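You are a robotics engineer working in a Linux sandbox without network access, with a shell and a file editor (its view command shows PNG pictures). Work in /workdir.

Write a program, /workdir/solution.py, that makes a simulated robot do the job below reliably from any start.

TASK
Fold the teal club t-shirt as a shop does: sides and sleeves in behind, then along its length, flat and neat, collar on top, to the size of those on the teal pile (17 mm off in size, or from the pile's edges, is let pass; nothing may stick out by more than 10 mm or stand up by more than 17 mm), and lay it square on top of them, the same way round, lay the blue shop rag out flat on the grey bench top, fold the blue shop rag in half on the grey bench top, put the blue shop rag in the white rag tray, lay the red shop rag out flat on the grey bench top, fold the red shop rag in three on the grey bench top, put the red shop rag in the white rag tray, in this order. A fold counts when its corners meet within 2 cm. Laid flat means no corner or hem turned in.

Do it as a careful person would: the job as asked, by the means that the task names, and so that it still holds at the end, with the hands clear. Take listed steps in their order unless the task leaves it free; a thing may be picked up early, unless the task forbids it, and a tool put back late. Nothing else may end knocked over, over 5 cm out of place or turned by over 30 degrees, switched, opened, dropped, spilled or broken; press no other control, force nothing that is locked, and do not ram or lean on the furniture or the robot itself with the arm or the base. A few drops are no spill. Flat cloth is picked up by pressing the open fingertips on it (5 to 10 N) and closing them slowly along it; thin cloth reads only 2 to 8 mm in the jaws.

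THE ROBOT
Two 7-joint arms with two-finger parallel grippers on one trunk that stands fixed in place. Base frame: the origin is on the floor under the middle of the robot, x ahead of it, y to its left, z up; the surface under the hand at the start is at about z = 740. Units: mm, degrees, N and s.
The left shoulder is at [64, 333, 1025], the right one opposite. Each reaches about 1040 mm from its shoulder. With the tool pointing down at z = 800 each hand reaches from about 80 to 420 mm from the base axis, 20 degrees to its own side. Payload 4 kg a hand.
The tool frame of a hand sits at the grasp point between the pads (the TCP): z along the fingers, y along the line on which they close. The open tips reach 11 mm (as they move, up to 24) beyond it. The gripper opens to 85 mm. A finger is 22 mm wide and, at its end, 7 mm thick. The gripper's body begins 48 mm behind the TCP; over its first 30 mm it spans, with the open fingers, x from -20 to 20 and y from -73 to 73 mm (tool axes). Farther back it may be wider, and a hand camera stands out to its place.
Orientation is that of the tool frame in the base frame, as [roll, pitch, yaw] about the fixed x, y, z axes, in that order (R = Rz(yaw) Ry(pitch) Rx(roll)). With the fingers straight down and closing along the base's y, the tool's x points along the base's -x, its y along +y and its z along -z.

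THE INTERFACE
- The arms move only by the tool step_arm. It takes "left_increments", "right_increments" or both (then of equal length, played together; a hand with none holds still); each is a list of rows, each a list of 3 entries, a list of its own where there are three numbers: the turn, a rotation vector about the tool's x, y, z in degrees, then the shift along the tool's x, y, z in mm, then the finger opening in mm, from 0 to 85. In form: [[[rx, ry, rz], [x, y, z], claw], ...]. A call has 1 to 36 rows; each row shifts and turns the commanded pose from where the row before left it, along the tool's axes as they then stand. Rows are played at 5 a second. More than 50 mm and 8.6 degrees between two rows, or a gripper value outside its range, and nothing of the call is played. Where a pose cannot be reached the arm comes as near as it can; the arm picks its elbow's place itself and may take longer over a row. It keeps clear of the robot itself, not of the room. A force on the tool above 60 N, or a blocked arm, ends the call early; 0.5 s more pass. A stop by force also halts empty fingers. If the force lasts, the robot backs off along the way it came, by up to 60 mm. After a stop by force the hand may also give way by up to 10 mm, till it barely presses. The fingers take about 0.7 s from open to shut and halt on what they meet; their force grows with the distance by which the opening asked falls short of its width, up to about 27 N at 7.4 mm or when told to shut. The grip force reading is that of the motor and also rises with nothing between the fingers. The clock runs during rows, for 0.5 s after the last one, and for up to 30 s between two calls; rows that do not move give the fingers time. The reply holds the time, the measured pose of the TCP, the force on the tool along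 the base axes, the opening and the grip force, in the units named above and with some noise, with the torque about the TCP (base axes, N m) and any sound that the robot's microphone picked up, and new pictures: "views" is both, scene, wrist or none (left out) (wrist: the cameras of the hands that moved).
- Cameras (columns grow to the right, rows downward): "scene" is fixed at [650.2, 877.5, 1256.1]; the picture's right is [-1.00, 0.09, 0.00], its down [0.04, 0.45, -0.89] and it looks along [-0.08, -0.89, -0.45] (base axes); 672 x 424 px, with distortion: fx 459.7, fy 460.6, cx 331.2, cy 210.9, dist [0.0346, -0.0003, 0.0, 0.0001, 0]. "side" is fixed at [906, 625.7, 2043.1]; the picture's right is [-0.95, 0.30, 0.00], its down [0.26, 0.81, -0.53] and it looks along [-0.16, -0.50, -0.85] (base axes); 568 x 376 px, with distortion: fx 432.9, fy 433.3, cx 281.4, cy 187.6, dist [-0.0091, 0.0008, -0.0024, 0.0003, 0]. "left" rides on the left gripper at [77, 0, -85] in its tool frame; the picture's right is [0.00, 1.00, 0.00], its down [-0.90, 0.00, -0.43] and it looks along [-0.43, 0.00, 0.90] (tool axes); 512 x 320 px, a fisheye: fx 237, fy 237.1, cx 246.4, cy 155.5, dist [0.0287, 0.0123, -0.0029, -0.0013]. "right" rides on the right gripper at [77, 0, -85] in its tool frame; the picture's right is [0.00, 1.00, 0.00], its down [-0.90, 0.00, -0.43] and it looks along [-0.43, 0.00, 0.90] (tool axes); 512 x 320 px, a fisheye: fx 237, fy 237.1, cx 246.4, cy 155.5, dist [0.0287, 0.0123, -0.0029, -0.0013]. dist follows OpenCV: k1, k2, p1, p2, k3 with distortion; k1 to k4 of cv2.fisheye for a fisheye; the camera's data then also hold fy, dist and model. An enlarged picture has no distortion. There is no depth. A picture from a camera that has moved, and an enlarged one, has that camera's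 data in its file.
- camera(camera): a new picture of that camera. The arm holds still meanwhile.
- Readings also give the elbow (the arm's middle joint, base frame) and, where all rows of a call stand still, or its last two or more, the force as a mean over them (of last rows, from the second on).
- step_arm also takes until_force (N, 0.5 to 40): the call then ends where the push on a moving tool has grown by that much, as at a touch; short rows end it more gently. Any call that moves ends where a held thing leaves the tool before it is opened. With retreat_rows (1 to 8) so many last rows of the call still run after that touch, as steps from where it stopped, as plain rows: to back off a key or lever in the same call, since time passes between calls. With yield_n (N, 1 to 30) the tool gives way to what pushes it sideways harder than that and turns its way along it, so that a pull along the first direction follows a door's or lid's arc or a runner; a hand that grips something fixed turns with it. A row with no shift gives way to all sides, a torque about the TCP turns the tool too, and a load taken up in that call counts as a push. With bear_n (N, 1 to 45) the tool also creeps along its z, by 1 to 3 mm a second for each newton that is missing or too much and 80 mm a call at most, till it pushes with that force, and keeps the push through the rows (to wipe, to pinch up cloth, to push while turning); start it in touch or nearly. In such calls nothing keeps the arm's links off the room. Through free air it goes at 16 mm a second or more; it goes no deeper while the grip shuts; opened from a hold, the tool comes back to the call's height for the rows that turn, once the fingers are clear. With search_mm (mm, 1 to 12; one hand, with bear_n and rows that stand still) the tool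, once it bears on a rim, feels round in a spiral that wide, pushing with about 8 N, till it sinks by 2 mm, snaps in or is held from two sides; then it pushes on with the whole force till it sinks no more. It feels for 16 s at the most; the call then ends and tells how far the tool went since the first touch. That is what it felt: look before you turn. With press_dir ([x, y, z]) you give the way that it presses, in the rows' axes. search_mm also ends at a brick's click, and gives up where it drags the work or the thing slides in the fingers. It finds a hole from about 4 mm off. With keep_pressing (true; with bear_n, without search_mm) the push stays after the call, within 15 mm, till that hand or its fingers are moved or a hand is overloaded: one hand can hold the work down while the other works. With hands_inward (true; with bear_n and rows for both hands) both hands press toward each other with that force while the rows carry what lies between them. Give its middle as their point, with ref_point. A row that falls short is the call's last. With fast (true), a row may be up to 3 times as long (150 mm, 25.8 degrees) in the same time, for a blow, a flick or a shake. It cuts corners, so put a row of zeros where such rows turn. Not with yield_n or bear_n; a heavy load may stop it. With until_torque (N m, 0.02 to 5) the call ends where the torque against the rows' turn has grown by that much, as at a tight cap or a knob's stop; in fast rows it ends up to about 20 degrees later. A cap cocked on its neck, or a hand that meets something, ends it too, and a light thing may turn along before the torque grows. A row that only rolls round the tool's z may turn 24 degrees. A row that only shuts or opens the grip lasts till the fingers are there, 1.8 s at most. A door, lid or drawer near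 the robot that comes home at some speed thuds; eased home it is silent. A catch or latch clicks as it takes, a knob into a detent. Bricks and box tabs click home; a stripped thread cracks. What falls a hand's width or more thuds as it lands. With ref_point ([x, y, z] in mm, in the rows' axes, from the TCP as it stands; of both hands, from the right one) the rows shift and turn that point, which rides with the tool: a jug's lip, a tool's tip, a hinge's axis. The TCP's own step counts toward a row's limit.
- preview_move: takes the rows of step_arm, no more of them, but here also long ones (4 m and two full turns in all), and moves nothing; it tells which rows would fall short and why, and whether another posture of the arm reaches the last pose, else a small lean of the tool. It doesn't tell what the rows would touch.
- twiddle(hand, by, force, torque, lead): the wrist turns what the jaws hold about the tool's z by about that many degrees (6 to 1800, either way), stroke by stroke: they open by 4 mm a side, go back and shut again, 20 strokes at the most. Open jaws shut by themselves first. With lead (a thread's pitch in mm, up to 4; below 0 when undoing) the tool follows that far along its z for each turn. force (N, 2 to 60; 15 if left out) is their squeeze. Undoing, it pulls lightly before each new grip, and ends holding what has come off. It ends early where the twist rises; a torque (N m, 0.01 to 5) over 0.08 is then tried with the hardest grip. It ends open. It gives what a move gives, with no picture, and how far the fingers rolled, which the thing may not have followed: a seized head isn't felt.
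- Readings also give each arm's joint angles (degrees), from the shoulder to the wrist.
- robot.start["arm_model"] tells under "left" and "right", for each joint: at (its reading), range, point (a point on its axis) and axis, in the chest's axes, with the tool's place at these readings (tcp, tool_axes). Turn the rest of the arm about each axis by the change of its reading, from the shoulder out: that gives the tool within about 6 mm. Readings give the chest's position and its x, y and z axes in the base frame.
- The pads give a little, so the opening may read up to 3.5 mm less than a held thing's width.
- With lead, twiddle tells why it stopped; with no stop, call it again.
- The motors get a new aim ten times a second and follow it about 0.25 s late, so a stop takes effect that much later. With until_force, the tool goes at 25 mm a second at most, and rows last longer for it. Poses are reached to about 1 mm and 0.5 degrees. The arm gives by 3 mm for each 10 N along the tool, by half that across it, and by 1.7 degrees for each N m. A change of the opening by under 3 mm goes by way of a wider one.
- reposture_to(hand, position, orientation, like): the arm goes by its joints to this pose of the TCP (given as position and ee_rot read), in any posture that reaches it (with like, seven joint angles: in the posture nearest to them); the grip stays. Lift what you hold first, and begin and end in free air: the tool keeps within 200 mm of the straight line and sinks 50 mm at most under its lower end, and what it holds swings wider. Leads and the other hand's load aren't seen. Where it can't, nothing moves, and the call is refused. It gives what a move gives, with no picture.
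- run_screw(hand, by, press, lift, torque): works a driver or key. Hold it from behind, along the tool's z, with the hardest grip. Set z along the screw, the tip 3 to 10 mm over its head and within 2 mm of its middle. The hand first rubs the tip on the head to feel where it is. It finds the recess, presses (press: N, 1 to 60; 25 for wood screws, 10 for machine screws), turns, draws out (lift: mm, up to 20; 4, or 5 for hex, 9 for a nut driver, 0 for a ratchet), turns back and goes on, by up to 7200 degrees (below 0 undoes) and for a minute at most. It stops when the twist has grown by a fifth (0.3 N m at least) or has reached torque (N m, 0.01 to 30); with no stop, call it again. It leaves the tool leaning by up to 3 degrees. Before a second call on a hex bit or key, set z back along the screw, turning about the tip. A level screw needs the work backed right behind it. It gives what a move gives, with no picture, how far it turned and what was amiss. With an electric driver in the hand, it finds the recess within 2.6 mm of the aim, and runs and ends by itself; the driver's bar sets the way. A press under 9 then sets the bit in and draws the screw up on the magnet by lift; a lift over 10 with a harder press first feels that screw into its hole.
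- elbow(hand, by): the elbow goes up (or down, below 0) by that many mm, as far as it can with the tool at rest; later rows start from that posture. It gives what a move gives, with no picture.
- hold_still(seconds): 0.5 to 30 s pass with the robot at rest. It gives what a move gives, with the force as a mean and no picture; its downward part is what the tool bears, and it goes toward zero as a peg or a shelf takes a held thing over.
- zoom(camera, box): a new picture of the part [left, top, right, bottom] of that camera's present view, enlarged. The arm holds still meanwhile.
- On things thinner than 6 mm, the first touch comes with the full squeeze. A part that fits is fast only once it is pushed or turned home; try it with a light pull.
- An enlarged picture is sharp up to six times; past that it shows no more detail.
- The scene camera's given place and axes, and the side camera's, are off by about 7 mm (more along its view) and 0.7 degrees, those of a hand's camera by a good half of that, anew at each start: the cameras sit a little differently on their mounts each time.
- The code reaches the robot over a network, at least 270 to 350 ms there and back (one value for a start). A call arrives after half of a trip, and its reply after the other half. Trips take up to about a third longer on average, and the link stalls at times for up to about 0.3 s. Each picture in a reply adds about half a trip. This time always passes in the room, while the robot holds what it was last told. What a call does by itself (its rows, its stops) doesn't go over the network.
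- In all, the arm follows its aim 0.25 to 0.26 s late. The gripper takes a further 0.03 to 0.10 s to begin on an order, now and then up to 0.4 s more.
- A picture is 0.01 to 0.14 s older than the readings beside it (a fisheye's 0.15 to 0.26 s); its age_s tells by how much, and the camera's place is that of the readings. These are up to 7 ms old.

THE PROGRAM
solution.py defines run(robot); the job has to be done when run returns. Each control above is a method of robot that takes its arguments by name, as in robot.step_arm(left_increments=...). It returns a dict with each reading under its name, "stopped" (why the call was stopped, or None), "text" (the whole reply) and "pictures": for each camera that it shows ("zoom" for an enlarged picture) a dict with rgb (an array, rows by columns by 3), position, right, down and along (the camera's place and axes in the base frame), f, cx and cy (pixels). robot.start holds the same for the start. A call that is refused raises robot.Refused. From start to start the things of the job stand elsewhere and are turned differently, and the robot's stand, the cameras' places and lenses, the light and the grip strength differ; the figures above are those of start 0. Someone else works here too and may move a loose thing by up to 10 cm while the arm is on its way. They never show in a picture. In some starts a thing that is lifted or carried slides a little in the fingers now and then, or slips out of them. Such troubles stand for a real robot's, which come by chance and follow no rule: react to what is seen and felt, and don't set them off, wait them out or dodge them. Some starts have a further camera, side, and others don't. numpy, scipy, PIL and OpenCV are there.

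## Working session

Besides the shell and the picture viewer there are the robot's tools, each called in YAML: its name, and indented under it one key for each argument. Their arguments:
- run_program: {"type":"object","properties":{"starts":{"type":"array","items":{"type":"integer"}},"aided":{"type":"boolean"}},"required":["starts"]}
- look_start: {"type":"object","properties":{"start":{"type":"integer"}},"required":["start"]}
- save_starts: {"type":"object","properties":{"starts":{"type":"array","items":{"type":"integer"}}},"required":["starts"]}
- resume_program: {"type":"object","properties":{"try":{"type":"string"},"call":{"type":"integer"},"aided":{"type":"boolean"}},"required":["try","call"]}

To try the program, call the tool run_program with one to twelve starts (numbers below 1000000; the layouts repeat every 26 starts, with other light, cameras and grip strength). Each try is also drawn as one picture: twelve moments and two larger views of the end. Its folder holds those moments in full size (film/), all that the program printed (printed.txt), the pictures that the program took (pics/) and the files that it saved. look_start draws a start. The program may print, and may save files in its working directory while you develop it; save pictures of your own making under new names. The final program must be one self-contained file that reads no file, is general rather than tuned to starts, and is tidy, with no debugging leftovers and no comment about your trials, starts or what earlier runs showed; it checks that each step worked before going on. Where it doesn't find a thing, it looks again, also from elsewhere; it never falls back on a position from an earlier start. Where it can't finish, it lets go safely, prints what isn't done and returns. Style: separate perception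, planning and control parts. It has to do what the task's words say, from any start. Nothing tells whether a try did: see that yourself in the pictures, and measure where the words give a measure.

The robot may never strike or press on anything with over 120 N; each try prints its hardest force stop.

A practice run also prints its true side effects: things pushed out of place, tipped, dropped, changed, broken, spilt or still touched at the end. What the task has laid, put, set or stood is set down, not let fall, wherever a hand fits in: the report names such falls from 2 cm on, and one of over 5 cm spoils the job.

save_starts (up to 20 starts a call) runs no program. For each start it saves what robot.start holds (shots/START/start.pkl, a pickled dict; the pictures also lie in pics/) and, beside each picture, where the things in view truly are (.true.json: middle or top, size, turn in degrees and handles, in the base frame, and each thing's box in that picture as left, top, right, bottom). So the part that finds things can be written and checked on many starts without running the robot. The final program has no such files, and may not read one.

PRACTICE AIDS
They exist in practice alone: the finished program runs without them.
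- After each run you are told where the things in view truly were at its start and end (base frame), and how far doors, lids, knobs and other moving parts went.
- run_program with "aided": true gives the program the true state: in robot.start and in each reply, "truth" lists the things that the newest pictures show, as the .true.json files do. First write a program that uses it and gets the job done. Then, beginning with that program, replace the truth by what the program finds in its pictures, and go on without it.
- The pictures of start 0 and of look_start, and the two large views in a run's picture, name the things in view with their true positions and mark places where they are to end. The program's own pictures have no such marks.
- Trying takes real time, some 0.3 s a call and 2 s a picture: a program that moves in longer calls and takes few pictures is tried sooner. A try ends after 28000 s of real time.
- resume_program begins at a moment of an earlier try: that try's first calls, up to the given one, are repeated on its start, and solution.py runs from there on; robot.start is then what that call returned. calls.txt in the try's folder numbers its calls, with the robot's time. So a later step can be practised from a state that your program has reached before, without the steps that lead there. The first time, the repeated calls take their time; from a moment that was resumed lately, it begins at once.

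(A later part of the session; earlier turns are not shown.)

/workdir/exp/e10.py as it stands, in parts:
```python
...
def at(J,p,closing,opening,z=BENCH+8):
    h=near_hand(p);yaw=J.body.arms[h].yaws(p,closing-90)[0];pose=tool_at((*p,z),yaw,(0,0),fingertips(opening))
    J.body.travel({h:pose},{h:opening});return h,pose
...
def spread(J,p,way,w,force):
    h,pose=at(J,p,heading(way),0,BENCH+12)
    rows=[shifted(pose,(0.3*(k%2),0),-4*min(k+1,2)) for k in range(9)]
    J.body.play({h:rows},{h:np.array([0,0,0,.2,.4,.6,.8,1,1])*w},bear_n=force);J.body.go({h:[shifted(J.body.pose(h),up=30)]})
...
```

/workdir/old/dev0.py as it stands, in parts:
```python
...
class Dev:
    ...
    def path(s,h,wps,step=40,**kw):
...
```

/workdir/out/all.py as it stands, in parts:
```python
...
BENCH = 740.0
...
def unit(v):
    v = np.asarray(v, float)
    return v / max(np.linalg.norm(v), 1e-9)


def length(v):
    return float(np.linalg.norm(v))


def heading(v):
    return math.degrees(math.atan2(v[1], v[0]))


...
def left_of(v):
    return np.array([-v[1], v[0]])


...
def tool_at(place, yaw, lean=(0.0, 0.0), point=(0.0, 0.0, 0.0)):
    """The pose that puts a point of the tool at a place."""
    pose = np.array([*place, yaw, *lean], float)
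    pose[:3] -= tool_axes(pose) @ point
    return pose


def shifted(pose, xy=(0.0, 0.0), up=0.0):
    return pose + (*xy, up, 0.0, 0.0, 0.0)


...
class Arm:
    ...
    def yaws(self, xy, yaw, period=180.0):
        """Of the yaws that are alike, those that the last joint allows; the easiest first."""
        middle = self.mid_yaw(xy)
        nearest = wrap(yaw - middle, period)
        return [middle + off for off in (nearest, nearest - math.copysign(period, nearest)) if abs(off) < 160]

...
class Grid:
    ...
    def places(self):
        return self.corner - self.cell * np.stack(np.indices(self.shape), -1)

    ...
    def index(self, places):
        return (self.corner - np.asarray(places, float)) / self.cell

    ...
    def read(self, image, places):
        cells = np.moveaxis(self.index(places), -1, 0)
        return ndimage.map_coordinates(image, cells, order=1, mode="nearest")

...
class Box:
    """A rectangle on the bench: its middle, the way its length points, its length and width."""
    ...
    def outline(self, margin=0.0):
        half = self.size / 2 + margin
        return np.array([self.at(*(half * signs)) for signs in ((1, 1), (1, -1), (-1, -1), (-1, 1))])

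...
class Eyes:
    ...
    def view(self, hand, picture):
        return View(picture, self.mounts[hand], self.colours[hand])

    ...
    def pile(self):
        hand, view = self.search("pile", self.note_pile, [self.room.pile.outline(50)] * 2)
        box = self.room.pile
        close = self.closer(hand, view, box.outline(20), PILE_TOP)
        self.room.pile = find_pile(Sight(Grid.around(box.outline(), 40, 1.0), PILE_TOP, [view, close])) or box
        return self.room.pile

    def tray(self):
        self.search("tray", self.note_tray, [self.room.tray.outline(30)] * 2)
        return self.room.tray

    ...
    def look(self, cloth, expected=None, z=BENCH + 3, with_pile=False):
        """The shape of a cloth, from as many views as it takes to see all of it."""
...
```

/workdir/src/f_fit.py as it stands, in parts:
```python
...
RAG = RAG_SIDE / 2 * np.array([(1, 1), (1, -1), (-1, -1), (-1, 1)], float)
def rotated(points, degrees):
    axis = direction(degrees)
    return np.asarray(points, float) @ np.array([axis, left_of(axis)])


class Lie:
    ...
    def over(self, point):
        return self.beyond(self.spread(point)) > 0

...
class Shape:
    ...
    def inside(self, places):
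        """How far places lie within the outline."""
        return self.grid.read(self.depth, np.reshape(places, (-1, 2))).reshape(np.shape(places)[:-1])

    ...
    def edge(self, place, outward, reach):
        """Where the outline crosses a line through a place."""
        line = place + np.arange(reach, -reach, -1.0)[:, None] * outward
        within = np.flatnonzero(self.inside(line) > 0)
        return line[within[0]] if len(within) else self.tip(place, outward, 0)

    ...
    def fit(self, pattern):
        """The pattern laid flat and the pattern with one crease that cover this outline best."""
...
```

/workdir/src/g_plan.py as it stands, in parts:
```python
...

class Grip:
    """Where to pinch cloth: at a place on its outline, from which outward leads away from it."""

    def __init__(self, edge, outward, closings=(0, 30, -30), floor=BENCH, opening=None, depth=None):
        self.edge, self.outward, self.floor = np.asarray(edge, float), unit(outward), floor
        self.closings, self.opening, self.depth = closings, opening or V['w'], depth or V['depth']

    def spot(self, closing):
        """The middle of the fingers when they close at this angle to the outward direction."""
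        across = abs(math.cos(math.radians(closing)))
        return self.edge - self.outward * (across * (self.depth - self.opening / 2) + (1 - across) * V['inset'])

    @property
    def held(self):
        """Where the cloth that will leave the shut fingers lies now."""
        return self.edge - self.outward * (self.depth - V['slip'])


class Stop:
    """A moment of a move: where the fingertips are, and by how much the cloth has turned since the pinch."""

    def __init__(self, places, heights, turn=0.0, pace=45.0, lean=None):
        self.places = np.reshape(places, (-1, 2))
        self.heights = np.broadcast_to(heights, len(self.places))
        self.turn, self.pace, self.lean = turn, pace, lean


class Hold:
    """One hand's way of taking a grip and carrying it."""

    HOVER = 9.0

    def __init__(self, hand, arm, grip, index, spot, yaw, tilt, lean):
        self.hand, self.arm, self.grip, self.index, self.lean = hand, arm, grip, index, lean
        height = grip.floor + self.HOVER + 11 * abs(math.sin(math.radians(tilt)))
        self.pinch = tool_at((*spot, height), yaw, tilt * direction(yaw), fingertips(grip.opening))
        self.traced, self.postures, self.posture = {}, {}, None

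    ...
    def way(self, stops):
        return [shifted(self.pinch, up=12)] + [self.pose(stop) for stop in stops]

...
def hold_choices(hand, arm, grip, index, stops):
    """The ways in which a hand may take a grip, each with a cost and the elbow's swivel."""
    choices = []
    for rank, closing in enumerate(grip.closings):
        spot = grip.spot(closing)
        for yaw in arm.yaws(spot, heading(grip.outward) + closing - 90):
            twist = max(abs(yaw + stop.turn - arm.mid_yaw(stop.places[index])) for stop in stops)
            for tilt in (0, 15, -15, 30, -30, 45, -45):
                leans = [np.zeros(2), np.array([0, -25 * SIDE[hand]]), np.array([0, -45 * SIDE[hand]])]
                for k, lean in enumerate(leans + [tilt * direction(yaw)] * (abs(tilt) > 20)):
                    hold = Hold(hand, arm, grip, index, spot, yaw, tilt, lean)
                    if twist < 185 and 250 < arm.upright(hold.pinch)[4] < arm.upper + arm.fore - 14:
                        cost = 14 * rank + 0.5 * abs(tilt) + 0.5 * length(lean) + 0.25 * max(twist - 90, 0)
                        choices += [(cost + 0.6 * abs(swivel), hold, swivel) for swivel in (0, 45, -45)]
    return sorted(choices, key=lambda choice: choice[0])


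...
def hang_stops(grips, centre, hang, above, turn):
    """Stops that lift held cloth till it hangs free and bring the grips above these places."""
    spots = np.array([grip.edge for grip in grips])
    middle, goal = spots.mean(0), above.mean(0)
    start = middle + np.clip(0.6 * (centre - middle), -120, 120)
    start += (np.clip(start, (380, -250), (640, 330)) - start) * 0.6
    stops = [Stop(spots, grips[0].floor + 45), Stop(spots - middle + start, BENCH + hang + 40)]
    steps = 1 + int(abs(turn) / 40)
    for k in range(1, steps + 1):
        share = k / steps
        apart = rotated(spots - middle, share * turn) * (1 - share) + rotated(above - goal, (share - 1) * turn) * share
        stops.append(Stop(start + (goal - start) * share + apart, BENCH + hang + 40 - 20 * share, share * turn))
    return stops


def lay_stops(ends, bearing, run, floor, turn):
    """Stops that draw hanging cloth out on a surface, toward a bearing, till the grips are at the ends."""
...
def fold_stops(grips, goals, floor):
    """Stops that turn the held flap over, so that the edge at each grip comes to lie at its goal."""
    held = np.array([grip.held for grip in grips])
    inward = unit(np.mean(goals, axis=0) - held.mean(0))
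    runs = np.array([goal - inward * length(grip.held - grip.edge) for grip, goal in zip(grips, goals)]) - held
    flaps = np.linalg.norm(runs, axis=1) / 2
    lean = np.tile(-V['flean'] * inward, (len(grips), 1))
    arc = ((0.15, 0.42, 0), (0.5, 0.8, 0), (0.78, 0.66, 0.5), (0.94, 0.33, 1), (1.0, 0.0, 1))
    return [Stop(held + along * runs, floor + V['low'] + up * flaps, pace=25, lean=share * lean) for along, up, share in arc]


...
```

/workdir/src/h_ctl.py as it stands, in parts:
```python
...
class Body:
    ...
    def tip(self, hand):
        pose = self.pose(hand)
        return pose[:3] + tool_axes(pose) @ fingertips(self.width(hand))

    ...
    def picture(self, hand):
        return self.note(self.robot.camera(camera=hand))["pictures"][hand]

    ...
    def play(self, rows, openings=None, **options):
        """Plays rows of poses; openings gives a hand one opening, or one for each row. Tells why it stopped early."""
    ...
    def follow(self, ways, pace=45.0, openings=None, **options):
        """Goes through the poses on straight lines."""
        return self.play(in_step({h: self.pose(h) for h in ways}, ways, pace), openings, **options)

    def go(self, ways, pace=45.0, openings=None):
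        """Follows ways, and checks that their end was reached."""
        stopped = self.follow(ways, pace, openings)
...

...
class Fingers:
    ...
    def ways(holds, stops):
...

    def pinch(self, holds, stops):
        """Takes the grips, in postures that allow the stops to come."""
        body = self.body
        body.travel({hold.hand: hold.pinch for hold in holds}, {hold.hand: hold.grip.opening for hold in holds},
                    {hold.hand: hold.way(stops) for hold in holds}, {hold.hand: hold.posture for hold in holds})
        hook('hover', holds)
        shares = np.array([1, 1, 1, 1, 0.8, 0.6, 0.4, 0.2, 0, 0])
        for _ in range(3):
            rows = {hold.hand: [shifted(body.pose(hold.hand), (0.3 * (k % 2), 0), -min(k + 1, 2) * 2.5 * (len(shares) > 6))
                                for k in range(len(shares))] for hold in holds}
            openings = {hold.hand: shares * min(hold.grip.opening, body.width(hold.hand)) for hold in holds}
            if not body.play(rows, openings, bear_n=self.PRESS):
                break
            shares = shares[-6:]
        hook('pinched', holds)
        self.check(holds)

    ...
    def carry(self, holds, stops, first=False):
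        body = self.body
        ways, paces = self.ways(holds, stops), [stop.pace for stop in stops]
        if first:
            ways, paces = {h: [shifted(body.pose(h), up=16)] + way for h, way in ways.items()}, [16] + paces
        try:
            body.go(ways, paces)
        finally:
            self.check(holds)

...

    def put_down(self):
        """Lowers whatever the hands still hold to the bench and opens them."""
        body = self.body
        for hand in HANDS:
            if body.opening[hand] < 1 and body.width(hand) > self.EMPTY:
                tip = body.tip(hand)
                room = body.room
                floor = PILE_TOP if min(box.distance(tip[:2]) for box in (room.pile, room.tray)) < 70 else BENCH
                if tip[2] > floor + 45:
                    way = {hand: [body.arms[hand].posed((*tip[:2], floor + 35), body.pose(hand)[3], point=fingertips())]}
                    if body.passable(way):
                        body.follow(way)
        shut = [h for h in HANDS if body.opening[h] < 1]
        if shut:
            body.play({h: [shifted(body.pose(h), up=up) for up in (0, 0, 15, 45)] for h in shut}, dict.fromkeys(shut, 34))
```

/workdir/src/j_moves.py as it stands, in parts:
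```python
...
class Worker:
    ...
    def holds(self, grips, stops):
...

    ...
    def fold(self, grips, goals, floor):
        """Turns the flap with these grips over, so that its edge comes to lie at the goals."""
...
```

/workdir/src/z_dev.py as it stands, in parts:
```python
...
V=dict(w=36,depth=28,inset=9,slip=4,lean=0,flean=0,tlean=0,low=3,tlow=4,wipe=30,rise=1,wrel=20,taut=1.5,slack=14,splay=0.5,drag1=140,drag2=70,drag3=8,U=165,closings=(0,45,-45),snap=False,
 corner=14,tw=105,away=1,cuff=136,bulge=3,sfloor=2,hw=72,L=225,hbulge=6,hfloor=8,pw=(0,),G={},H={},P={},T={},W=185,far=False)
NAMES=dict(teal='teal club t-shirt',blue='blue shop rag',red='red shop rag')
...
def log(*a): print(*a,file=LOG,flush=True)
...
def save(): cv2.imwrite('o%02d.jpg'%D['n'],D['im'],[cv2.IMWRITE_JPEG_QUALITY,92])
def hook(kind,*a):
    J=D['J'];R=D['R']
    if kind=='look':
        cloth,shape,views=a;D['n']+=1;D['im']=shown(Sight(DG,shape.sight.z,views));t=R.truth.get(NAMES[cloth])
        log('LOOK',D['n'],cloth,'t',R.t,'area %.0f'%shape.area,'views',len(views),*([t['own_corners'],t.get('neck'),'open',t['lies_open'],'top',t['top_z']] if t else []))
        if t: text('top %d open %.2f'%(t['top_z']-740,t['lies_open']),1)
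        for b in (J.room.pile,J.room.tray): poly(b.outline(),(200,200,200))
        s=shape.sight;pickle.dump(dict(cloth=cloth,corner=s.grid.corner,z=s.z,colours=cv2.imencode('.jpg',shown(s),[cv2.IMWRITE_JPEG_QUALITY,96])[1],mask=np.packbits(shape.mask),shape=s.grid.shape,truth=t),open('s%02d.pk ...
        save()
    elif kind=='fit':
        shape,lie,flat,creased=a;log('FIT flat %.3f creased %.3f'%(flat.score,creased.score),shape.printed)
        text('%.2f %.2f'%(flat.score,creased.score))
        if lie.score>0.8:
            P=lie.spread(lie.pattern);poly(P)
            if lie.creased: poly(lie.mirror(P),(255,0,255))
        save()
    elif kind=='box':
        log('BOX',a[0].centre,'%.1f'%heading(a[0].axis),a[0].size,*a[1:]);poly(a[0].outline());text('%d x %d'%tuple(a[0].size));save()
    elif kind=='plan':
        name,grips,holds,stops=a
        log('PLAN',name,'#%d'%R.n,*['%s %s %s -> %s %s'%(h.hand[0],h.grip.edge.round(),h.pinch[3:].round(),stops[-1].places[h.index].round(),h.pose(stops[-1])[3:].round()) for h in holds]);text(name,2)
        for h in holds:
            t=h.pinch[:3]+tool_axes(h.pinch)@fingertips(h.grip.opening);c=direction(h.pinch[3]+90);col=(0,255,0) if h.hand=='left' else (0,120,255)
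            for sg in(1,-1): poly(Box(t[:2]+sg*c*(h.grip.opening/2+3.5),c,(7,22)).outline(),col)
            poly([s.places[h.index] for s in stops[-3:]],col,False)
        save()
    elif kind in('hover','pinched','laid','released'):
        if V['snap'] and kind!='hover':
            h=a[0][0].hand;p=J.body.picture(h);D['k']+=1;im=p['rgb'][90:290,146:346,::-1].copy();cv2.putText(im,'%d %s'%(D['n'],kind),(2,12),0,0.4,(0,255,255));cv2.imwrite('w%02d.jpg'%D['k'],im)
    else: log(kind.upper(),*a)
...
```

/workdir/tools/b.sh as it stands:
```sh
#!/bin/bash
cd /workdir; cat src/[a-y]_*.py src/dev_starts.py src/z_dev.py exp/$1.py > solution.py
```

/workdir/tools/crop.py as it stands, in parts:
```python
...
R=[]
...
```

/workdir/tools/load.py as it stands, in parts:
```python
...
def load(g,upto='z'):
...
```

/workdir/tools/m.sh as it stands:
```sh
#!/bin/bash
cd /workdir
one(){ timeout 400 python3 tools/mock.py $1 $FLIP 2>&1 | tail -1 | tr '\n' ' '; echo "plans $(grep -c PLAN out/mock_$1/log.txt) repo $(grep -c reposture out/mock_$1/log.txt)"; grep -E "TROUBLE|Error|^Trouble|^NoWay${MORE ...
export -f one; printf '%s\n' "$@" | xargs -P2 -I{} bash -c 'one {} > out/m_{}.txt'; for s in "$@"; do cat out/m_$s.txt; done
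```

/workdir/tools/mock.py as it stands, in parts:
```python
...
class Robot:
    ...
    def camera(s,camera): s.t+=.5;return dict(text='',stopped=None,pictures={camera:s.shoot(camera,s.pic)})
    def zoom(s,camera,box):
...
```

```bash
cd /workdir; for r in 012_start15 013_start19; do grep -vE '^  #' runs/$r/log.txt | cut -c1-200 | tail -n +2; done; python3 - <<'E'
import cv2,glob,numpy as np
rows=[]
for r in ('012_start15','013_start19'):
    ims=[cv2.imread(f) for f in sorted(glob.glob(f'runs/{r}/w*.jpg'))]
    ims=[cv2.resize(i,(220,220)) for i in ims]; ims+= [np.zeros((220,220,3),np.uint8)]*(9-len(ims))
    rows.append(np.hstack(ims[:9]))
cv2.imwrite('out/m.png',np.vstack(rows))
E
```

```text
LOOK 1 blue t 242.8 area 74021 views 2 [[335.0, -69.0, 741.0], [581.0, -70.0, 741.0], [589.0, 202.0, 742.0], [319.0, 188.0, 743.0]] None open 1.0 top 757.0
GAPS [  1.8  -7.8 -13.  -11.1]
LOOK 2 blue t 303.1 area 74140 views 2 [[317.0, -72.0, 741.0], [581.0, -70.0, 741.0], [589.0, 202.0, 742.0], [317.0, 192.0, 745.0]] None open 0.99 top 753.0
GAPS [ 1.7 -7.4 -4.6 -6.9]
PLEAT 1.6
PLEAT 0.0
LOOK 3 blue t 352.2 area 74050 views 2 [[329.0, -78.0, 741.0], [592.0, -67.0, 741.0], [595.0, 204.0, 741.0], [321.0, 193.0, 746.0]] None open 0.99 top 750.0
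GAPS [-0.3 -8.5 -2.6 -3.5]
EDGE 2.3
EDGE 2.3
PLEAT 1.9
Traceback (most recent call last):
  File "solution.py", line 1767, in run
    try: main(D['J'],D['start'])
         ~~~~^^^^^^^^^^^^^^^^^^^
  File "solution.py", line 1813, in main
    J.body.go({h:[shifted(pose,-o*10,40)]},10);log(kind.upper(),J.body.width(h))
    ~~~~~~~~~^^^^^^^^^^^^^^^^^^^^^^^^^^^^^^^^^
  File "solution.py", line 1144, in go
    raise Trouble(stopped or "an arm fell short")
<run_path>.Trouble: stopped in row 3 (left hand): the held thing left the tool; the commanded pose is now the measured one

LOOK 1 blue t 230.8 area 73874 views 2 [[578.0, 48.0, 741.0], [531.0, 294.0, 741.0], [280.0, 289.0, 746.0], [319.0, 40.0, 750.0]] None open 0.99 top 752.0
GAPS [-20.   -2.  -13.6  -3. ]
LOOK 2 blue t 276.4 area 74134 views 2 [[581.0, 51.0, 741.0], [541.0, 308.0, 741.0], [286.0, 296.0, 745.0], [330.0, 52.0, 750.0]] None open 0.99 top 753.0
GAPS [-13.7  -0.9 -23.3  -3.5]
PLEAT 2.2
PLEAT 2.7
LOOK 3 blue t 320.0 area 71456 views 2 [[584.0, 48.0, 744.0], [536.0, 303.0, 741.0], [287.0, 296.0, 752.0], [325.0, 50.0, 750.0]] None open 0.95 top 755.0
GAPS [-18.9   1.8 -21.1  -1.9]
EDGE 2.6
EDGE 2.4
PLEAT 2.2
Traceback (most recent call last):
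  File "solution.py", line 1767, in run
    try: main(D['J'],D['start'])
         ~~~~^^^^^^^^^^^^^^^^^^^
  File "solution.py", line 1813, in main
    J.body.go({h:[shifted(pose,-o*10,40)]},10);log(kind.upper(),J.body.width(h))
    ~~~~~~~~~^^^^^^^^^^^^^^^^^^^^^^^^^^^^^^^^^
  File "solution.py", line 1144, in go
    raise Trouble(stopped or "an arm fell short")
<run_path>.Trouble: stopped in row 3 (left hand): the held thing left the tool; the commanded pose is now the measured one
```

View /workdir/out/m.png

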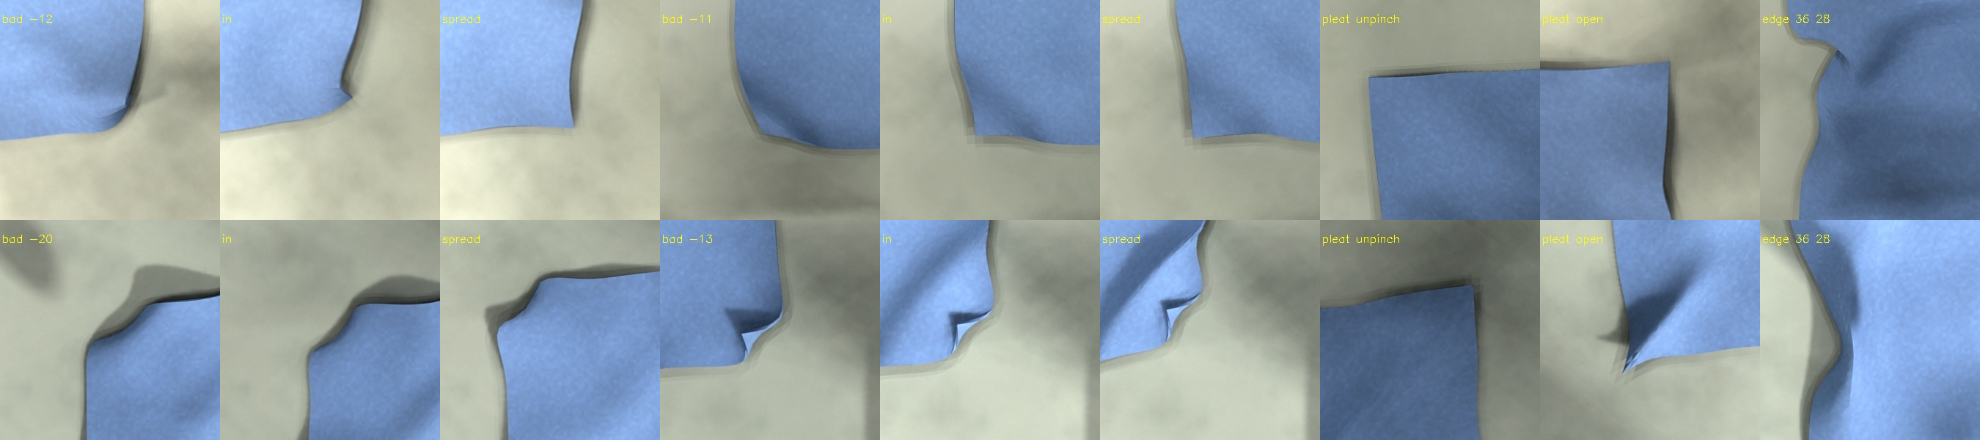

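```bash
cd /workdir; grep -E '^  #' runs/013_start19/log.txt | cut -c1-210 | sed -n 13,90p; python3 - <<'E'
import cv2,glob,numpy as np
rows=[]
for r in ('012_start15','013_start19'):
    ims=[cv2.imread(f) for f in sorted(glob.glob(f'runs/{r}/w*.jpg'))]
    rows.append(np.hstack([cv2.resize(i,(400,400)) for i in [ims[0],ims[3]]+ims[8:11]]))
cv2.imwrite('out/m.png',np.vstack(rows))
E
```

```text
  #13 step_arm 10  t 236.0 l [488 301 820] F[ 0.  -0.3 -0.1] w85.1 g0.1 r [ 391 -379 1080] F[ 0.1 -0.3  0.6] w85.4 g0.0
  #14 zoom left  t 
  #15 step_arm 10  t 239.3 l [532 294 774] F[0.7 0.8 0.8] w0.0 g15.8 r [ 390 -378 1080] F[0.  0.  0.1] w85.4 g0.0
  #16 step_arm 8 {'bear_n': 3} t 241.7 l [515 274 766] F[0.8 0.  1.7] w0.0 g15.9
  #17 step_arm 1  t 242.8 l [515 273 794] F[ 0.1 -0.5  0.3] w0.0 g16.1
  #18 step_arm 2  t 244.2 l [500 330 818] F[-0.6  0.  -0.7] w85.1 g0.0
  #19 zoom left  t 
  #20 step_arm 7  t 246.9 l [529 292 776] F[-0.5  0.7  0.7] w0.0 g17.3 r [ 390 -380 1081] F[-0.3 -0.1 -0.4] w85.4 g0.1
  #21 step_arm 9 {'bear_n': 3} t 250.5 l [527 289 764] F[-0.3 -1.4  1.8] w39.9 g0.0
  #22 step_arm 1  t 251.5 l [527 290 792] F[ 0.   0.  -0.5] w39.9 g0.2
  #23 step_arm 2  t 252.7 l [502 330 819] F[ 0.6 -0.3  0.4] w85.1 g0.0
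  #24 zoom left  t 
  #25 step_arm 12  t 257.3 l [284  62 820] F[-0.7 -0.2  0. ] w85.1 g0.1 r [ 391 -378 1079] F[ 0.1 -0.6 -0.6] w85.4 g0.0
  #26 zoom left  t 
  #27 step_arm 7  t 259.9 l [322  32 776] F[0.8 0.7 0.6] w0.0 g17.1 r [ 389 -379 1080] F[ 0.3 -0.2 -0.6] w85.4 g0.0
  #28 step_arm 8 {'bear_n': 3} t 262.3 l [338  56 766] F[-1.1 -0.8  2. ] w0.0 g16.9
  #29 step_arm 1  t 263.3 l [336  56 795] F[ 0.2  0.5 -0.6] w0.0 g16.6
  #30 step_arm 2  t 264.5 l [285  61 817] F[ 0.3  0.3 -0.9] w82.3 g0.1
  #31 zoom left  t 
  #32 step_arm 7  t 267.2 l [327  39 776] F[0.5 0.1 0.5] w0.0 g16.3 r [ 390 -379 1081] F[ 2.   0.3 -0.7] w85.4 g0.0
  #33 step_arm 9 {'bear_n': 3} t 271.2 l [324  39 764] F[-0.5  0.3  2.6] w40.2 g0.3
  #34 step_arm 1  t 272.1 l [324  40 793] F[ 0.1 -0.4 -0.1] w40.2 g0.0
  #35 step_arm 2  t 273.3 l [284  61 817] F[ 0.2  0.5 -0.8] w84.9 g0.0
  #36 zoom left  t 
  #37 step_arm 9  t 276.4 l [ 399  169 1044] F[ 0.2  1.3 -0.1] w84.9 g0.0 r [ 390 -379 1080] F[-0.3 -0.6  0.2] w85.4 g0.0
  #38 camera left  t 
  #39 zoom left  t 
  #40 step_arm 10  t 281.3 l [558  70 773] F[ 0.6 -0.1  0.3] w30.2 g0.0 r [ 390 -379 1080] F[-0.4 -0.3  0.1] w85.4 g0.1
  #41 step_arm 10 {'bear_n': 7} t 289.1 l [559  69 766] F[ 0.9 -0.2  8. ] w2.2 g21.1
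  #42 step_arm 4  t 290.7 l [554  73 791] F[-0.1  0.2 -0.2] w2.2 g21.3
  #43 step_arm 3  t 292.1 l [561  67 768] F[0.4 0.3 0.4] w2.2 g20.5
  #44 step_arm 7 {'bear_n': 2} t 295.1 l [561  67 765] F[0.2 0.1 1.7] w31.7 g0.1
  #45 step_arm 1  t 296.0 l [560  67 796] F[-0.6  0.8  0. ] w31.7 g0.1
  #46 step_arm 2  t 297.2 l [530  93 816] F[-0.6  0.9 -0.3] w85.1 g0.0
  #47 zoom left  t 
  #48 step_arm 12  t 301.6 l [310 274 774] F[ 0.3 -0.6  0.9] w30.3 g0.1 r [ 391 -379 1080] F[-0.3  0.4  0.2] w85.4 g0.0
  #49 step_arm 10 {'bear_n': 7} t 304.8 l [309 278 766] F[0.8 0.2 5.6] w2.7 g20.7
  #50 step_arm 4  t 306.5 l [312 275 793] F[ 0.6 -0.4  0.3] w2.7 g20.2
  #51 step_arm 3  t 307.9 l [308 279 768] F[0.2 0.4 0.2] w2.7 g21.0
  #52 step_arm 3  t 309.3 l [306 280 770] F[-1.  0.  0.] w30.4 g0.0
  #53 step_arm 1  t 310.4 l [306 281 801] F[-0.1  0.6 -0.1] w30.4 g0.1
  #54 step_arm 2  t 316.0 l [268 314 818] F[ 0.1  1.1 -0.3] w85.0 g0.0
  #55 zoom left  t 
  #56 step_arm 10  t 320.0 l [ 351  174 1135] F[-0.3 -0.8  0.3] w85.0 g0.1 r [ 391 -379 1081] F[-0.5  0.2  0.2] w85.4 g0.0
  #57 camera left  t 
  #58 zoom left  t 
  #59 step_arm 11  t 325.3 l [419 291 769] F[-0.4  0.7 -0.2] w36.1 g0.0 r [ 389 -379 1080] F[ 0.8 -0.1  0.3] w85.4 g0.0
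  #60 step_arm 10 {'bear_n': 7} t 328.7 l [424 292 765] F[ 0.1 -1.2  6.2] w2.6 g20.2
  #61 step_arm 5  t 330.5 l [424 283 802] F[ 0.8 -0.7 -0.1] w2.6 g21.2
  #62 step_arm 4  t 332.1 l [423 292 767] F[-0.3 -0.3  0.4] w2.6 g20.9
  #63 step_arm 7 {'bear_n': 2} t 335.1 l [424 292 764] F[-0.2  0.1  2.9] w36.6 g0.4
  #64 step_arm 1  t 336.0 l [423 291 793] F[ 0.8 -0.1 -0.1] w36.4 g0.1
  #65 step_arm 2  t 337.7 l [377 285 818] F[-0.4  0.1  0.5] w85.0 g0.1
  #66 zoom left  t 
  #67 step_arm 17  t 342.5 l [544 179 772] F[ 0.6  0.4 -0.2] w44.3 g0.1 r [ 389 -379 1080] F[ 0.9  0.5 -1.4] w85.4 g0.1
  #68 step_arm 10 {'bear_n': 7} t 350.9 l [546 181 765] F[-0.1  0.1  7.2] w2.7 g8.7
  #69 step_arm 5  t 352.7 l [535 181 803] F[ 0.3  0.6 -0.1] w2.4 g9.5
  #70 step_arm 4  t 354.4 l [545 180 766] F[-0.9  0.1 -0.3] w2.4 g9.4
  #71 step_arm 7 {'bear_n': 2} t 357.4 l [547 181 763] F[-0.4  0.6  3.1] w43.8 g0.4
  #72 step_arm 1  t 358.4 l [547 182 793] F[-0.4 -0.4 -0.1] w43.8 g0.0
  #73 step_arm 2  t 360.1 l [546 226 819] F[-0.3  0.2  0.1] w85.5 g0.1
  #74 zoom left  t 
  #75 step_arm 10  t 363.4 l [444  43 769] F[0.4 0.7 0.4] w36.8 g0.1 r [ 390 -379 1080] F[ 0.3 -0.1  0.1] w85.4 g0.0
  #76 step_arm 10 {'bear_n': 7} t 366.6 l [445  45 766] F[-1.  -0.2  6.2] w2.2 g20.4
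  #77 step_arm 5  t 368.4 l [444  57 803] F[-1.1 -0.4  0.1] w2.2 g21.0
  #78 step_arm 4  t 370.0 l [445  42 766] F[-1.1  0.1 -0.1] w2.2 g20.8
  #79 step_arm 7 {'bear_n': 2} t 377.5 l [445  46 764] F[-1.1  1.   2.6] w35.9 g0.4
  #80 step_arm 1  t 378.5 l [445  45 793] F[ 0.   0.  -0.9] w35.5 g0.1
  #81 step_arm 2  t 380.2 l [440  95 820] F[ 0.3  0.1 -1.2] w85.2 g0.0
  #82 zoom left  t 
  #83 step_arm 17  t 384.9 l [310 158 770] F[ 0.1 -0.9 -0.5] w26.4 g0.0 r [ 390 -379 1081] F[ 0.1 -0.2  1. ] w85.4 g0.0
  #84 step_arm 10 {'bear_n': 7} t 388.1 l [310 160 765] F[-0.7  0.3  9.7] w0.3 g17.1
  #85 step_arm 5  t 389.3 l [312 160 771] F[0.1 0.3 0.5] w0.3 g16.7 stopped in row 3 (left hand): the held thing left the tool; the commanded pose is now the measured one
```

View /workdir/out/m.png

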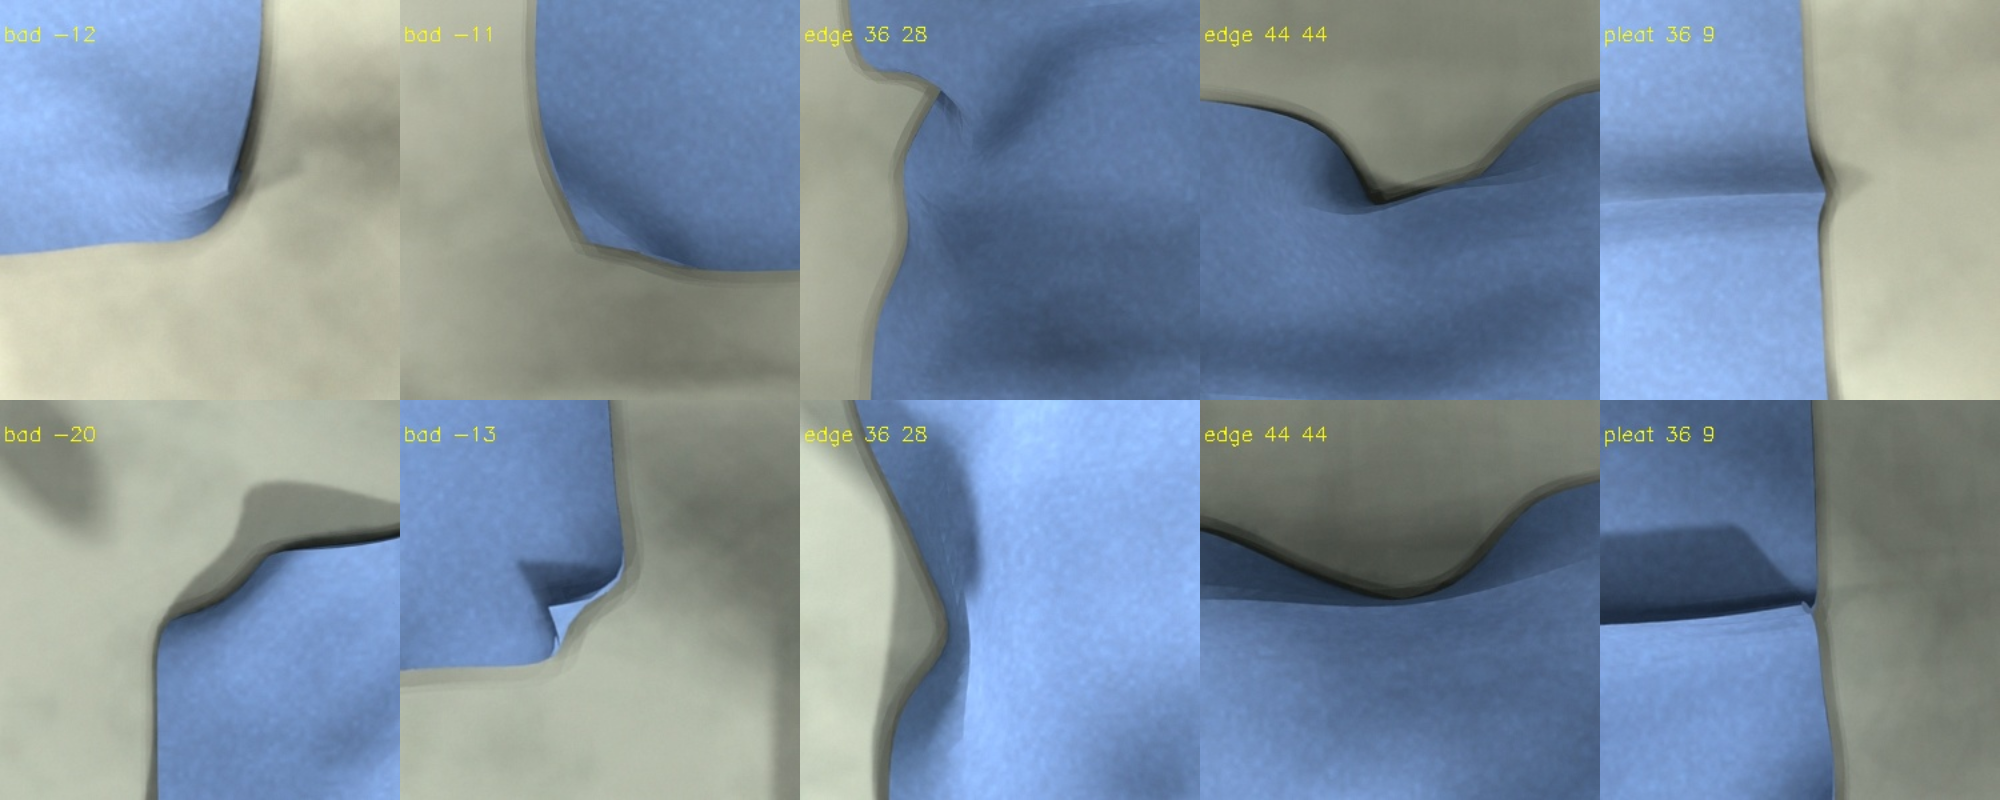

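```bash
cd /workdir; mkdir -p old/src011; cp src/* old/src011/; python3 - <<'E'
import re
p=open('src/g_plan.py').read()
a=p.index('class Grip:');b=p.index('class Stop:')
p=p[:a]+'''class Grip:
    """Where and how to pinch cloth.

    The fingers come down round spot and close along the line closing, or up to play degrees off it.
    The hand slides meanwhile, so that one finger may stay put. spare is the cloth beyond the pinch.
    """

    def __init__(self, spot, outward, closing, opening, spare, play=30, slide=(0.0, 0.0), floor=BENCH):
        self.spot, self.outward, self.closing = np.asarray(spot, float), unit(outward), heading(closing)
        self.opening, self.spare, self.play, self.floor = opening, spare, play, floor
        self.slide = np.asarray(slide, float)
        self.held = self.spot + self.slide
        self.edge = self.held + self.outward * spare

    @classmethod
    def across(cls, edge, outward, opening=None, depth=None, **options):
        """Rolls an edge up against the outer finger; such a pinch can turn the cloth over."""
        opening, depth = opening or V['w'], depth or V['depth']
        grip = cls(edge - unit(outward) * (depth - opening / 2), outward, outward, opening, depth - V['slip'], **options)
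        grip.edge = np.asarray(edge, float)
        return grip

    @classmethod
    def along(cls, edge, outward, toward, **options):
        """Pleats an edge; the finger on the side toward stays put."""
        line = left_of(unit(outward))
        slide = line * np.sign(line @ toward) * V['pw'] / 2
        return cls(edge - unit(outward) * V['inset'], outward, line, V['pw'], V['inset'], 15, slide, **options)

    @classmethod
    def behind(cls, tip, outward, **options):
        """Pleats the cloth just behind a tip, which stays as it is."""
        return cls(tip - unit(outward) * V['tin'], outward, left_of(outward), V['tw'], V['tin'], **options)


'''+p[b:]
p=p.replace('''    def __init__(self, hand, arm, grip, index, spot, yaw, tilt, lean):''','''    def __init__(self, hand, arm, grip, index, yaw, tilt, lean):''')
p=p.replace("tool_at((*spot, height), yaw","tool_at((*grip.spot, height), yaw")
p=p.replace("return [shifted(self.pinch, up=12)] +","return [shifted(self.pinch, self.grip.slide, 12)] +")
p=p.replace('''    for rank, closing in enumerate(grip.closings):
        spot = grip.spot(closing)
        for yaw in arm.yaws(spot, heading(grip.outward) + closing - 90):''','''    for off in (0, grip.play, -grip.play):
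        for yaw in arm.yaws(grip.spot, grip.closing + off - 90):''')
p=p.replace("Hold(hand, arm, grip, index, spot, yaw, tilt, lean)","Hold(hand, arm, grip, index, yaw, tilt, lean)")
p=p.replace("cost = 14 * rank + 0.5","cost = 18 * bool(off) + 0.5")
p=p.replace("spots = np.array([grip.edge for grip in grips])\n    middle, goal","spots = np.array([grip.held for grip in grips])\n    middle, goal")
p=p.replace('''    held = np.array([grip.held for grip in grips])
    inward = unit(np.mean(goals, axis=0) - held.mean(0))
    runs = np.array([goal - inward * length(grip.held - grip.edge) for grip, goal in zip(grips, goals)]) - held
''','''    held = np.array([grip.edge - grip.outward * grip.spare for grip in grips])
    inward = unit(np.mean(goals, axis=0) - held.mean(0))
    runs = np.array([goal - inward * grip.spare for grip, goal in zip(grips, goals)]) - held
''')
p=p.replace("    arc = ((0.15, 0.42, 0), (0.5, 0.8, 0), (0.78, 0.66, 0.5), (0.94, 0.33, 1), (1.0, 0.0, 1))\n","    arc = V['arc']\n")
p=p.replace('''    held = np.array([grip.held for grip in grips])
    middle = held.mean(0)''','''    held = np.array([grip.edge - grip.outward * grip.spare for grip in grips])
    middle = held.mean(0)''')
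open('src/g_plan.py','w').write(p)

p=open('src/h_ctl.py').read()
a=p.index("        shares = np.array([1, 1, 1, 1, 0.8");b=p.index("        hook('pinched'")
p=p[:a]+'''        shares, sink = np.array([1, 1, 1, 1, 0.8, 0.6, 0.4, 0.2, 0, 0]), 5.0
        for _ in range(3):
            rows, openings = {}, {}
            for hold in holds:
                pose, width = body.pose(hold.hand), min(hold.grip.opening, body.width(hold.hand))
                slide = hold.grip.slide * width / hold.grip.opening
                rows[hold.hand] = [shifted(pose, (1 - share) * slide + (0.3 * (k % 2), 0), -sink * min(k + 1, 2) / 2)
                                   for k, share in enumerate(shares)]
                openings[hold.hand] = shares * width
            if not body.play(rows, openings, bear_n=V['press']):
                break
            shares, sink = shares[-8:], 0.0
'''+p[b:]
p=p.replace('''        try:
            body.go(ways, paces)
''','''        try:
            if V['film']:
                for k, pace in enumerate(paces):
                    body.go({h: [way[k]] for h, way in ways.items()}, pace)
                    hook('film', holds)
            else:
                body.go(ways, paces)
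''')
p=p.replace('''    def put_down(self):''','''    def spread(self, holds, stop):
        """Sets the fingers down and opens them as they closed, which draws the pleats flat."""
        body = self.body
        hook('laid', holds)
        shares = np.array([0, 0, 0, 0.2, 0.4, 0.6, 0.8, 1, 1])
        rows, openings = {}, {}
        for hold in holds:
            pose, slide = body.pose(hold.hand), rotated(hold.grip.slide, stop.turn)
            rows[hold.hand] = [shifted(pose, (0.3 * (k % 2), 0) - V['more'] * share * slide, -2) for k, share in enumerate(shares)]
            openings[hold.hand] = shares * hold.grip.opening * V['more']
        if body.play(rows, openings, bear_n=V['upress']):
            body.play({h: [way[-1]] * 3 for h, way in rows.items()}, {h: widths[-1] for h, widths in openings.items()})
        body.follow({h: [shifted(body.pose(h), up=45)] for h in rows})
        hook('released', holds)

    def put_down(self):''')
open('src/h_ctl.py','w').write(p)

z=open('src/z_dev.py').read()
z=z.replace("corner=14,tw=105,","press=7,upress=7,more=1.1,film=False,pw=36,tw=36,tin=28,arc=((0.15, 0.42, 0), (0.5, 0.8, 0), (0.78, 0.66, 0.5), (0.94, 0.33, 1), (1.0, 0.0, 1)),corner=14,trw=105,").replace("pw=(0,),","")
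z=z.replace("    elif kind in('hover','pinched','laid','released'):\n","""    elif kind in('hover','pinched','laid','released','film'):
        if V['film'] and kind!='hover':
            P=D['focus'];c=SCENE(J);q=(P-c['position'])@np.array([c['right'],c['down'],c['along']]).T;px=q[:,:2]/q[:,2:]*c['f']+(c['cx'],c['cy'])
            lo,hi=np.clip(px.min(0),0,(600,380)),np.clip(px.max(0),30,(671,423));im=J.body.robot.zoom(camera='scene',box=[int(v) for v in(*lo,*hi)])['pictures']['zoom']['rgb'][...,::-1]
            im=cv2.resize(im,(480,int(480*im.shape[0]/im.shape[1])),interpolation=cv2.INTER_AREA);cv2.putText(im,'%d %s'%(D['n'],kind),(2,30),0,0.5,(0,255,255));D['f']=D.get('f',0)+1;cv2.imwrite('f%02d.jpg'%D['f'],im)
""")
z=z.replace("        for h in holds:\n            t=h.pinch","        P=np.array([(*h.grip.edge,740) for h in holds]+[(*stops[-1].places[h.index],740) for h in holds]);D['focus']=np.vstack([P+(50,0,0),P-(50,0,0),P+(0,0,140)])\n        for h in holds:\n            t=h.pinch")
z=z.replace("def hook(kind,*a):","""def SCENE(J):
    if 'scene' not in D: D['scene']=J.body.robot.camera(camera='scene')['pictures']['scene']
    return D['scene']
def survey(J,key=None):
    f='/workdir/out/survey_%s.pkl'%key
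    if key and os.path.exists(f):
        d=pickle.load(open(f,'rb'));E=J.eyes;E.mounts,E.colours=d['m'],d['c'];E.sample=E.view('left',d['p']);R=J.room;R.left,R.right=d['lr'];R.pile,R.tray=Box(*d['pile']),Box(*d['tray']);return
    J.eyes.survey();R=J.room
    if key: pickle.dump(dict(m=J.eyes.mounts,c=J.eyes.colours,p=J.body.picture('left'),lr=(R.left,R.right),pile=(R.pile.centre,R.pile.axis,R.pile.size),tray=(R.tray.centre,R.tray.axis,R.tray.size)),open(f,'wb'))
def hook(kind,*a):""")
open('src/z_dev.py','w').write(z)
E
cat > exp/e11.py <<'E'

def main(J,start):
    survey(J,'15');c='blue';exp=Box((450,60),(1,0),(280,280)).outline()
    def see():
        shape=J.eyes.look(c,exp);lie=shape.fit(RAG)[0];gaps=[float(shape.inside(lie.at(p))) for p in RAG];log('GAPS',np.array(gaps));return shape,shape.box((1,0))
    def lay(G,shape,end,back=0):
        span=length(G[0].held-G[1].held);ap=np.outer((.5,-.5),unit(G[0].held-G[1].held))*span;end=np.array(end);above=end-(330,0)
        st=hang_stops(G,shape.centre,272,above+ap,0)+lay_stops(end+ap,0,330,BENCH,0)
        H=J.holds(G,st);hook('plan','lay_out',G,H,st);J.fingers.pinch(H,st);J.fingers.carry(H,st,first=True);J.fingers.spread(H,st[-1])
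    shape,box=see();V['film']=True
    lay([Grip.along(shape.edge(box.at(136,s*111),box.axis,25),box.axis,(0,-s)) for s in(1,-1)],shape,(590,60))
    shape,box=see()
    try: lay([Grip.behind(shape.tip(box.at(136,s*136),unit(box.at(136,s*136)-box.centre),30),box.at(136,s*136)-box.centre) for s in(1,-1)],shape,(580,60))
    except Trouble as e: log('TROUBLE',e);J.fingers.put_down()
    shape,box=see()
    G=[Grip.across(shape.edge(box.at(136,s*112),box.axis,25),box.axis) for s in(1,-1)]
    J.fold(G,[shape.edge(box.at(-136,s*112),-box.axis,25) for s in(1,-1)],BENCH+2)
    see()
E
tools/b.sh e11; tools/m.sh 15 2>&1 | tail -8
```

```text
start 15 sim 26 s, real 4 s plans 1 repo 0
TypeError: 'NoneType' object is not iterable
```

```bash
cd /workdir; rm -f out/survey_15.pkl; cat > tools/sheet.py <<'E'
import sys,glob,cv2,numpy as np
# sheet.py width patterns...
w=int(sys.argv[1]);ims=[]
for pat in sys.argv[2:]:
    for f in sorted(glob.glob('runs/'+pat)):
        im=cv2.imread(f);im=cv2.resize(im,(w,int(w*im.shape[0]/im.shape[1])),interpolation=cv2.INTER_AREA);cv2.putText(im,f.split('start')[1][:-4],(2,12),0,0.42,(0,255,255),1);ims.append(im)
n=2000//w;rows=[]
for i in range(0,len(ims),n):
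    r=ims[i:i+n];H=max(k.shape[0] for k in r);r=np.hstack([np.pad(k,((0,H-k.shape[0]),(0,0),(0,0))) for k in r]);rows.append(np.pad(r,((0,2),(0,n*w-r.shape[1]),(0,0))))
cv2.imwrite('out/m.png',np.vstack(rows))
E
```

```text
(no output)
```

resume_program:
  try: "011_start15"
  call: 69
  aided: true

```text
start 15: the program ran to its end; ended at 335 s after 64 calls; force stops 0; side effects: none; picture: runs/014_start15/film.png
truly, at the start (base frame, mm): teal club t-shirt middle [393.0, 112.0, 772.0], its own corners (two of the hem, then the upper outer ends) [[373.0, 189.0, 741.0], [395.0, 119.0, 741.0], [306.0, 44.0, 741.0], [457.0, 181.0, 741.0]], the middle of its top edge [387.0, 25.0, 745.0], 20% lying open; blue shop rag middle [639.0, 495.0, 767.0], its own corners [[680.0, 426.0, 743.0], [665.0, 538.0, 741.0], [528.0, 517.0, 782.0], [576.0, 401.0, 743.0]], 26% lying open; grey bench top top [610.0, 90.0, 740.0], turned -90.0 degrees; white rag tray top [343.0, -280.0, 744.0], turned -90.0 degrees; red shop rag middle [587.0, -344.0, 761.0], its own corners [[575.0, -344.0, 741.0], [520.0, -306.0, 761.0], [517.0, -348.0, 768.0], [706.0, -402.0, 752.0]], 22% lying open; white rag tray middle [343.0, -280.0, 754.0], turned -90.0 degrees
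truly, at the end (base frame, mm): teal club t-shirt middle [813.0, -27.0, 752.0], its own corners (two of the hem, then the upper outer ends) [[889.0, -48.0, 742.0], [670.0, -94.0, 748.0], [830.0, -216.0, 750.0], [860.0, 214.0, 754.0]], the middle of its top edge [797.0, -28.0, 751.0], 42% lying open; blue shop rag middle [397.0, 71.0, 745.0], its own corners [[360.0, -70.0, 741.0], [350.0, -51.0, 755.0], [352.0, 199.0, 769.0], [325.0, 190.0, 741.0]], 46% lying open; grey bench top top [610.0, 90.0, 740.0], turned -90.0 degrees; white rag tray top [343.0, -280.0, 744.0], turned -90.0 degrees; red shop rag middle [587.0, -344.0, 761.0], its own corners [[575.0, -344.0, 741.0], [520.0, -306.0, 761.0], [517.0, -348.0, 768.0], [706.0, -402.0, 752.0]], 22% lying open; white rag tray middle [343.0, -280.0, 754.0], turned -90.0 degrees
```

```bash
cd /workdir; grep -vE '^  #' runs/014_start15/log.txt | cut -c1-200 | tail -n +2; python3 tools/sheet.py 330 '014_start15/f*.jpg'; python3 tools/crop.py 1.3 014:15:1 014:15:2 014:15:3 014:15:4
```

```text
LOOK 1 blue t 244.1 area 74023 views 2 [[335.0, -69.0, 741.0], [581.0, -70.0, 741.0], [589.0, 202.0, 742.0], [319.0, 188.0, 743.0]] None open 1.0 top 757.0
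GAPS [  1.8  -7.2 -13.2 -11.7]
PLAN lay_out #13 l [586. 155.] [180.  -0.  -0.] -> [592. 153.] [180.   0.   0.] r [581. -31.] [180.  -0.  -0.] -> [588. -33.] [180.   0.   0.]
LOOK 2 blue t 279.9 area 73273 views 2 [[337.0, -74.0, 741.0], [596.0, -38.0, 741.0], [603.0, 205.0, 741.0], [339.0, 191.0, 744.0]] None open 0.97 top 757.0
GAPS [ -0.9 -17.2  -3.7 -13.9]
PLAN lay_out #36 l [599. 201.] [226.  -0.  -0.] -> [579. 166.] [226.   0.   0.] r [602. -50.] [136.  -0.   0.] -> [581. -46.] [136.   0.   0.]
TROUBLE the fingers are empty
LOOK 3 blue t 302.0 area 71475 views 2 [[348.0, -73.0, 741.0], [613.0, -52.0, 741.0], [607.0, 207.0, 749.0], [349.0, 192.0, 744.0]] None open 0.96 top 753.0
GAPS [  0.8 -14.3  -5.5 -14.5]
PLAN fold #43 l [601. 182.] [92. -0.  0.] -> [366. 174.] [92.  0.  0.] r [611. -42.] [272.   0.  -0.] -> [365. -50.] [272.   0.   0.]
LOOK 4 blue t 333.4 area 34467 views 2 [[360.0, -70.0, 741.0], [350.0, -51.0, 755.0], [352.0, 199.0, 769.0], [325.0, 190.0, 741.0]] None open 0.46 top 769.0
GAPS [-56.  -87.6 -55.9 -78.8]
```

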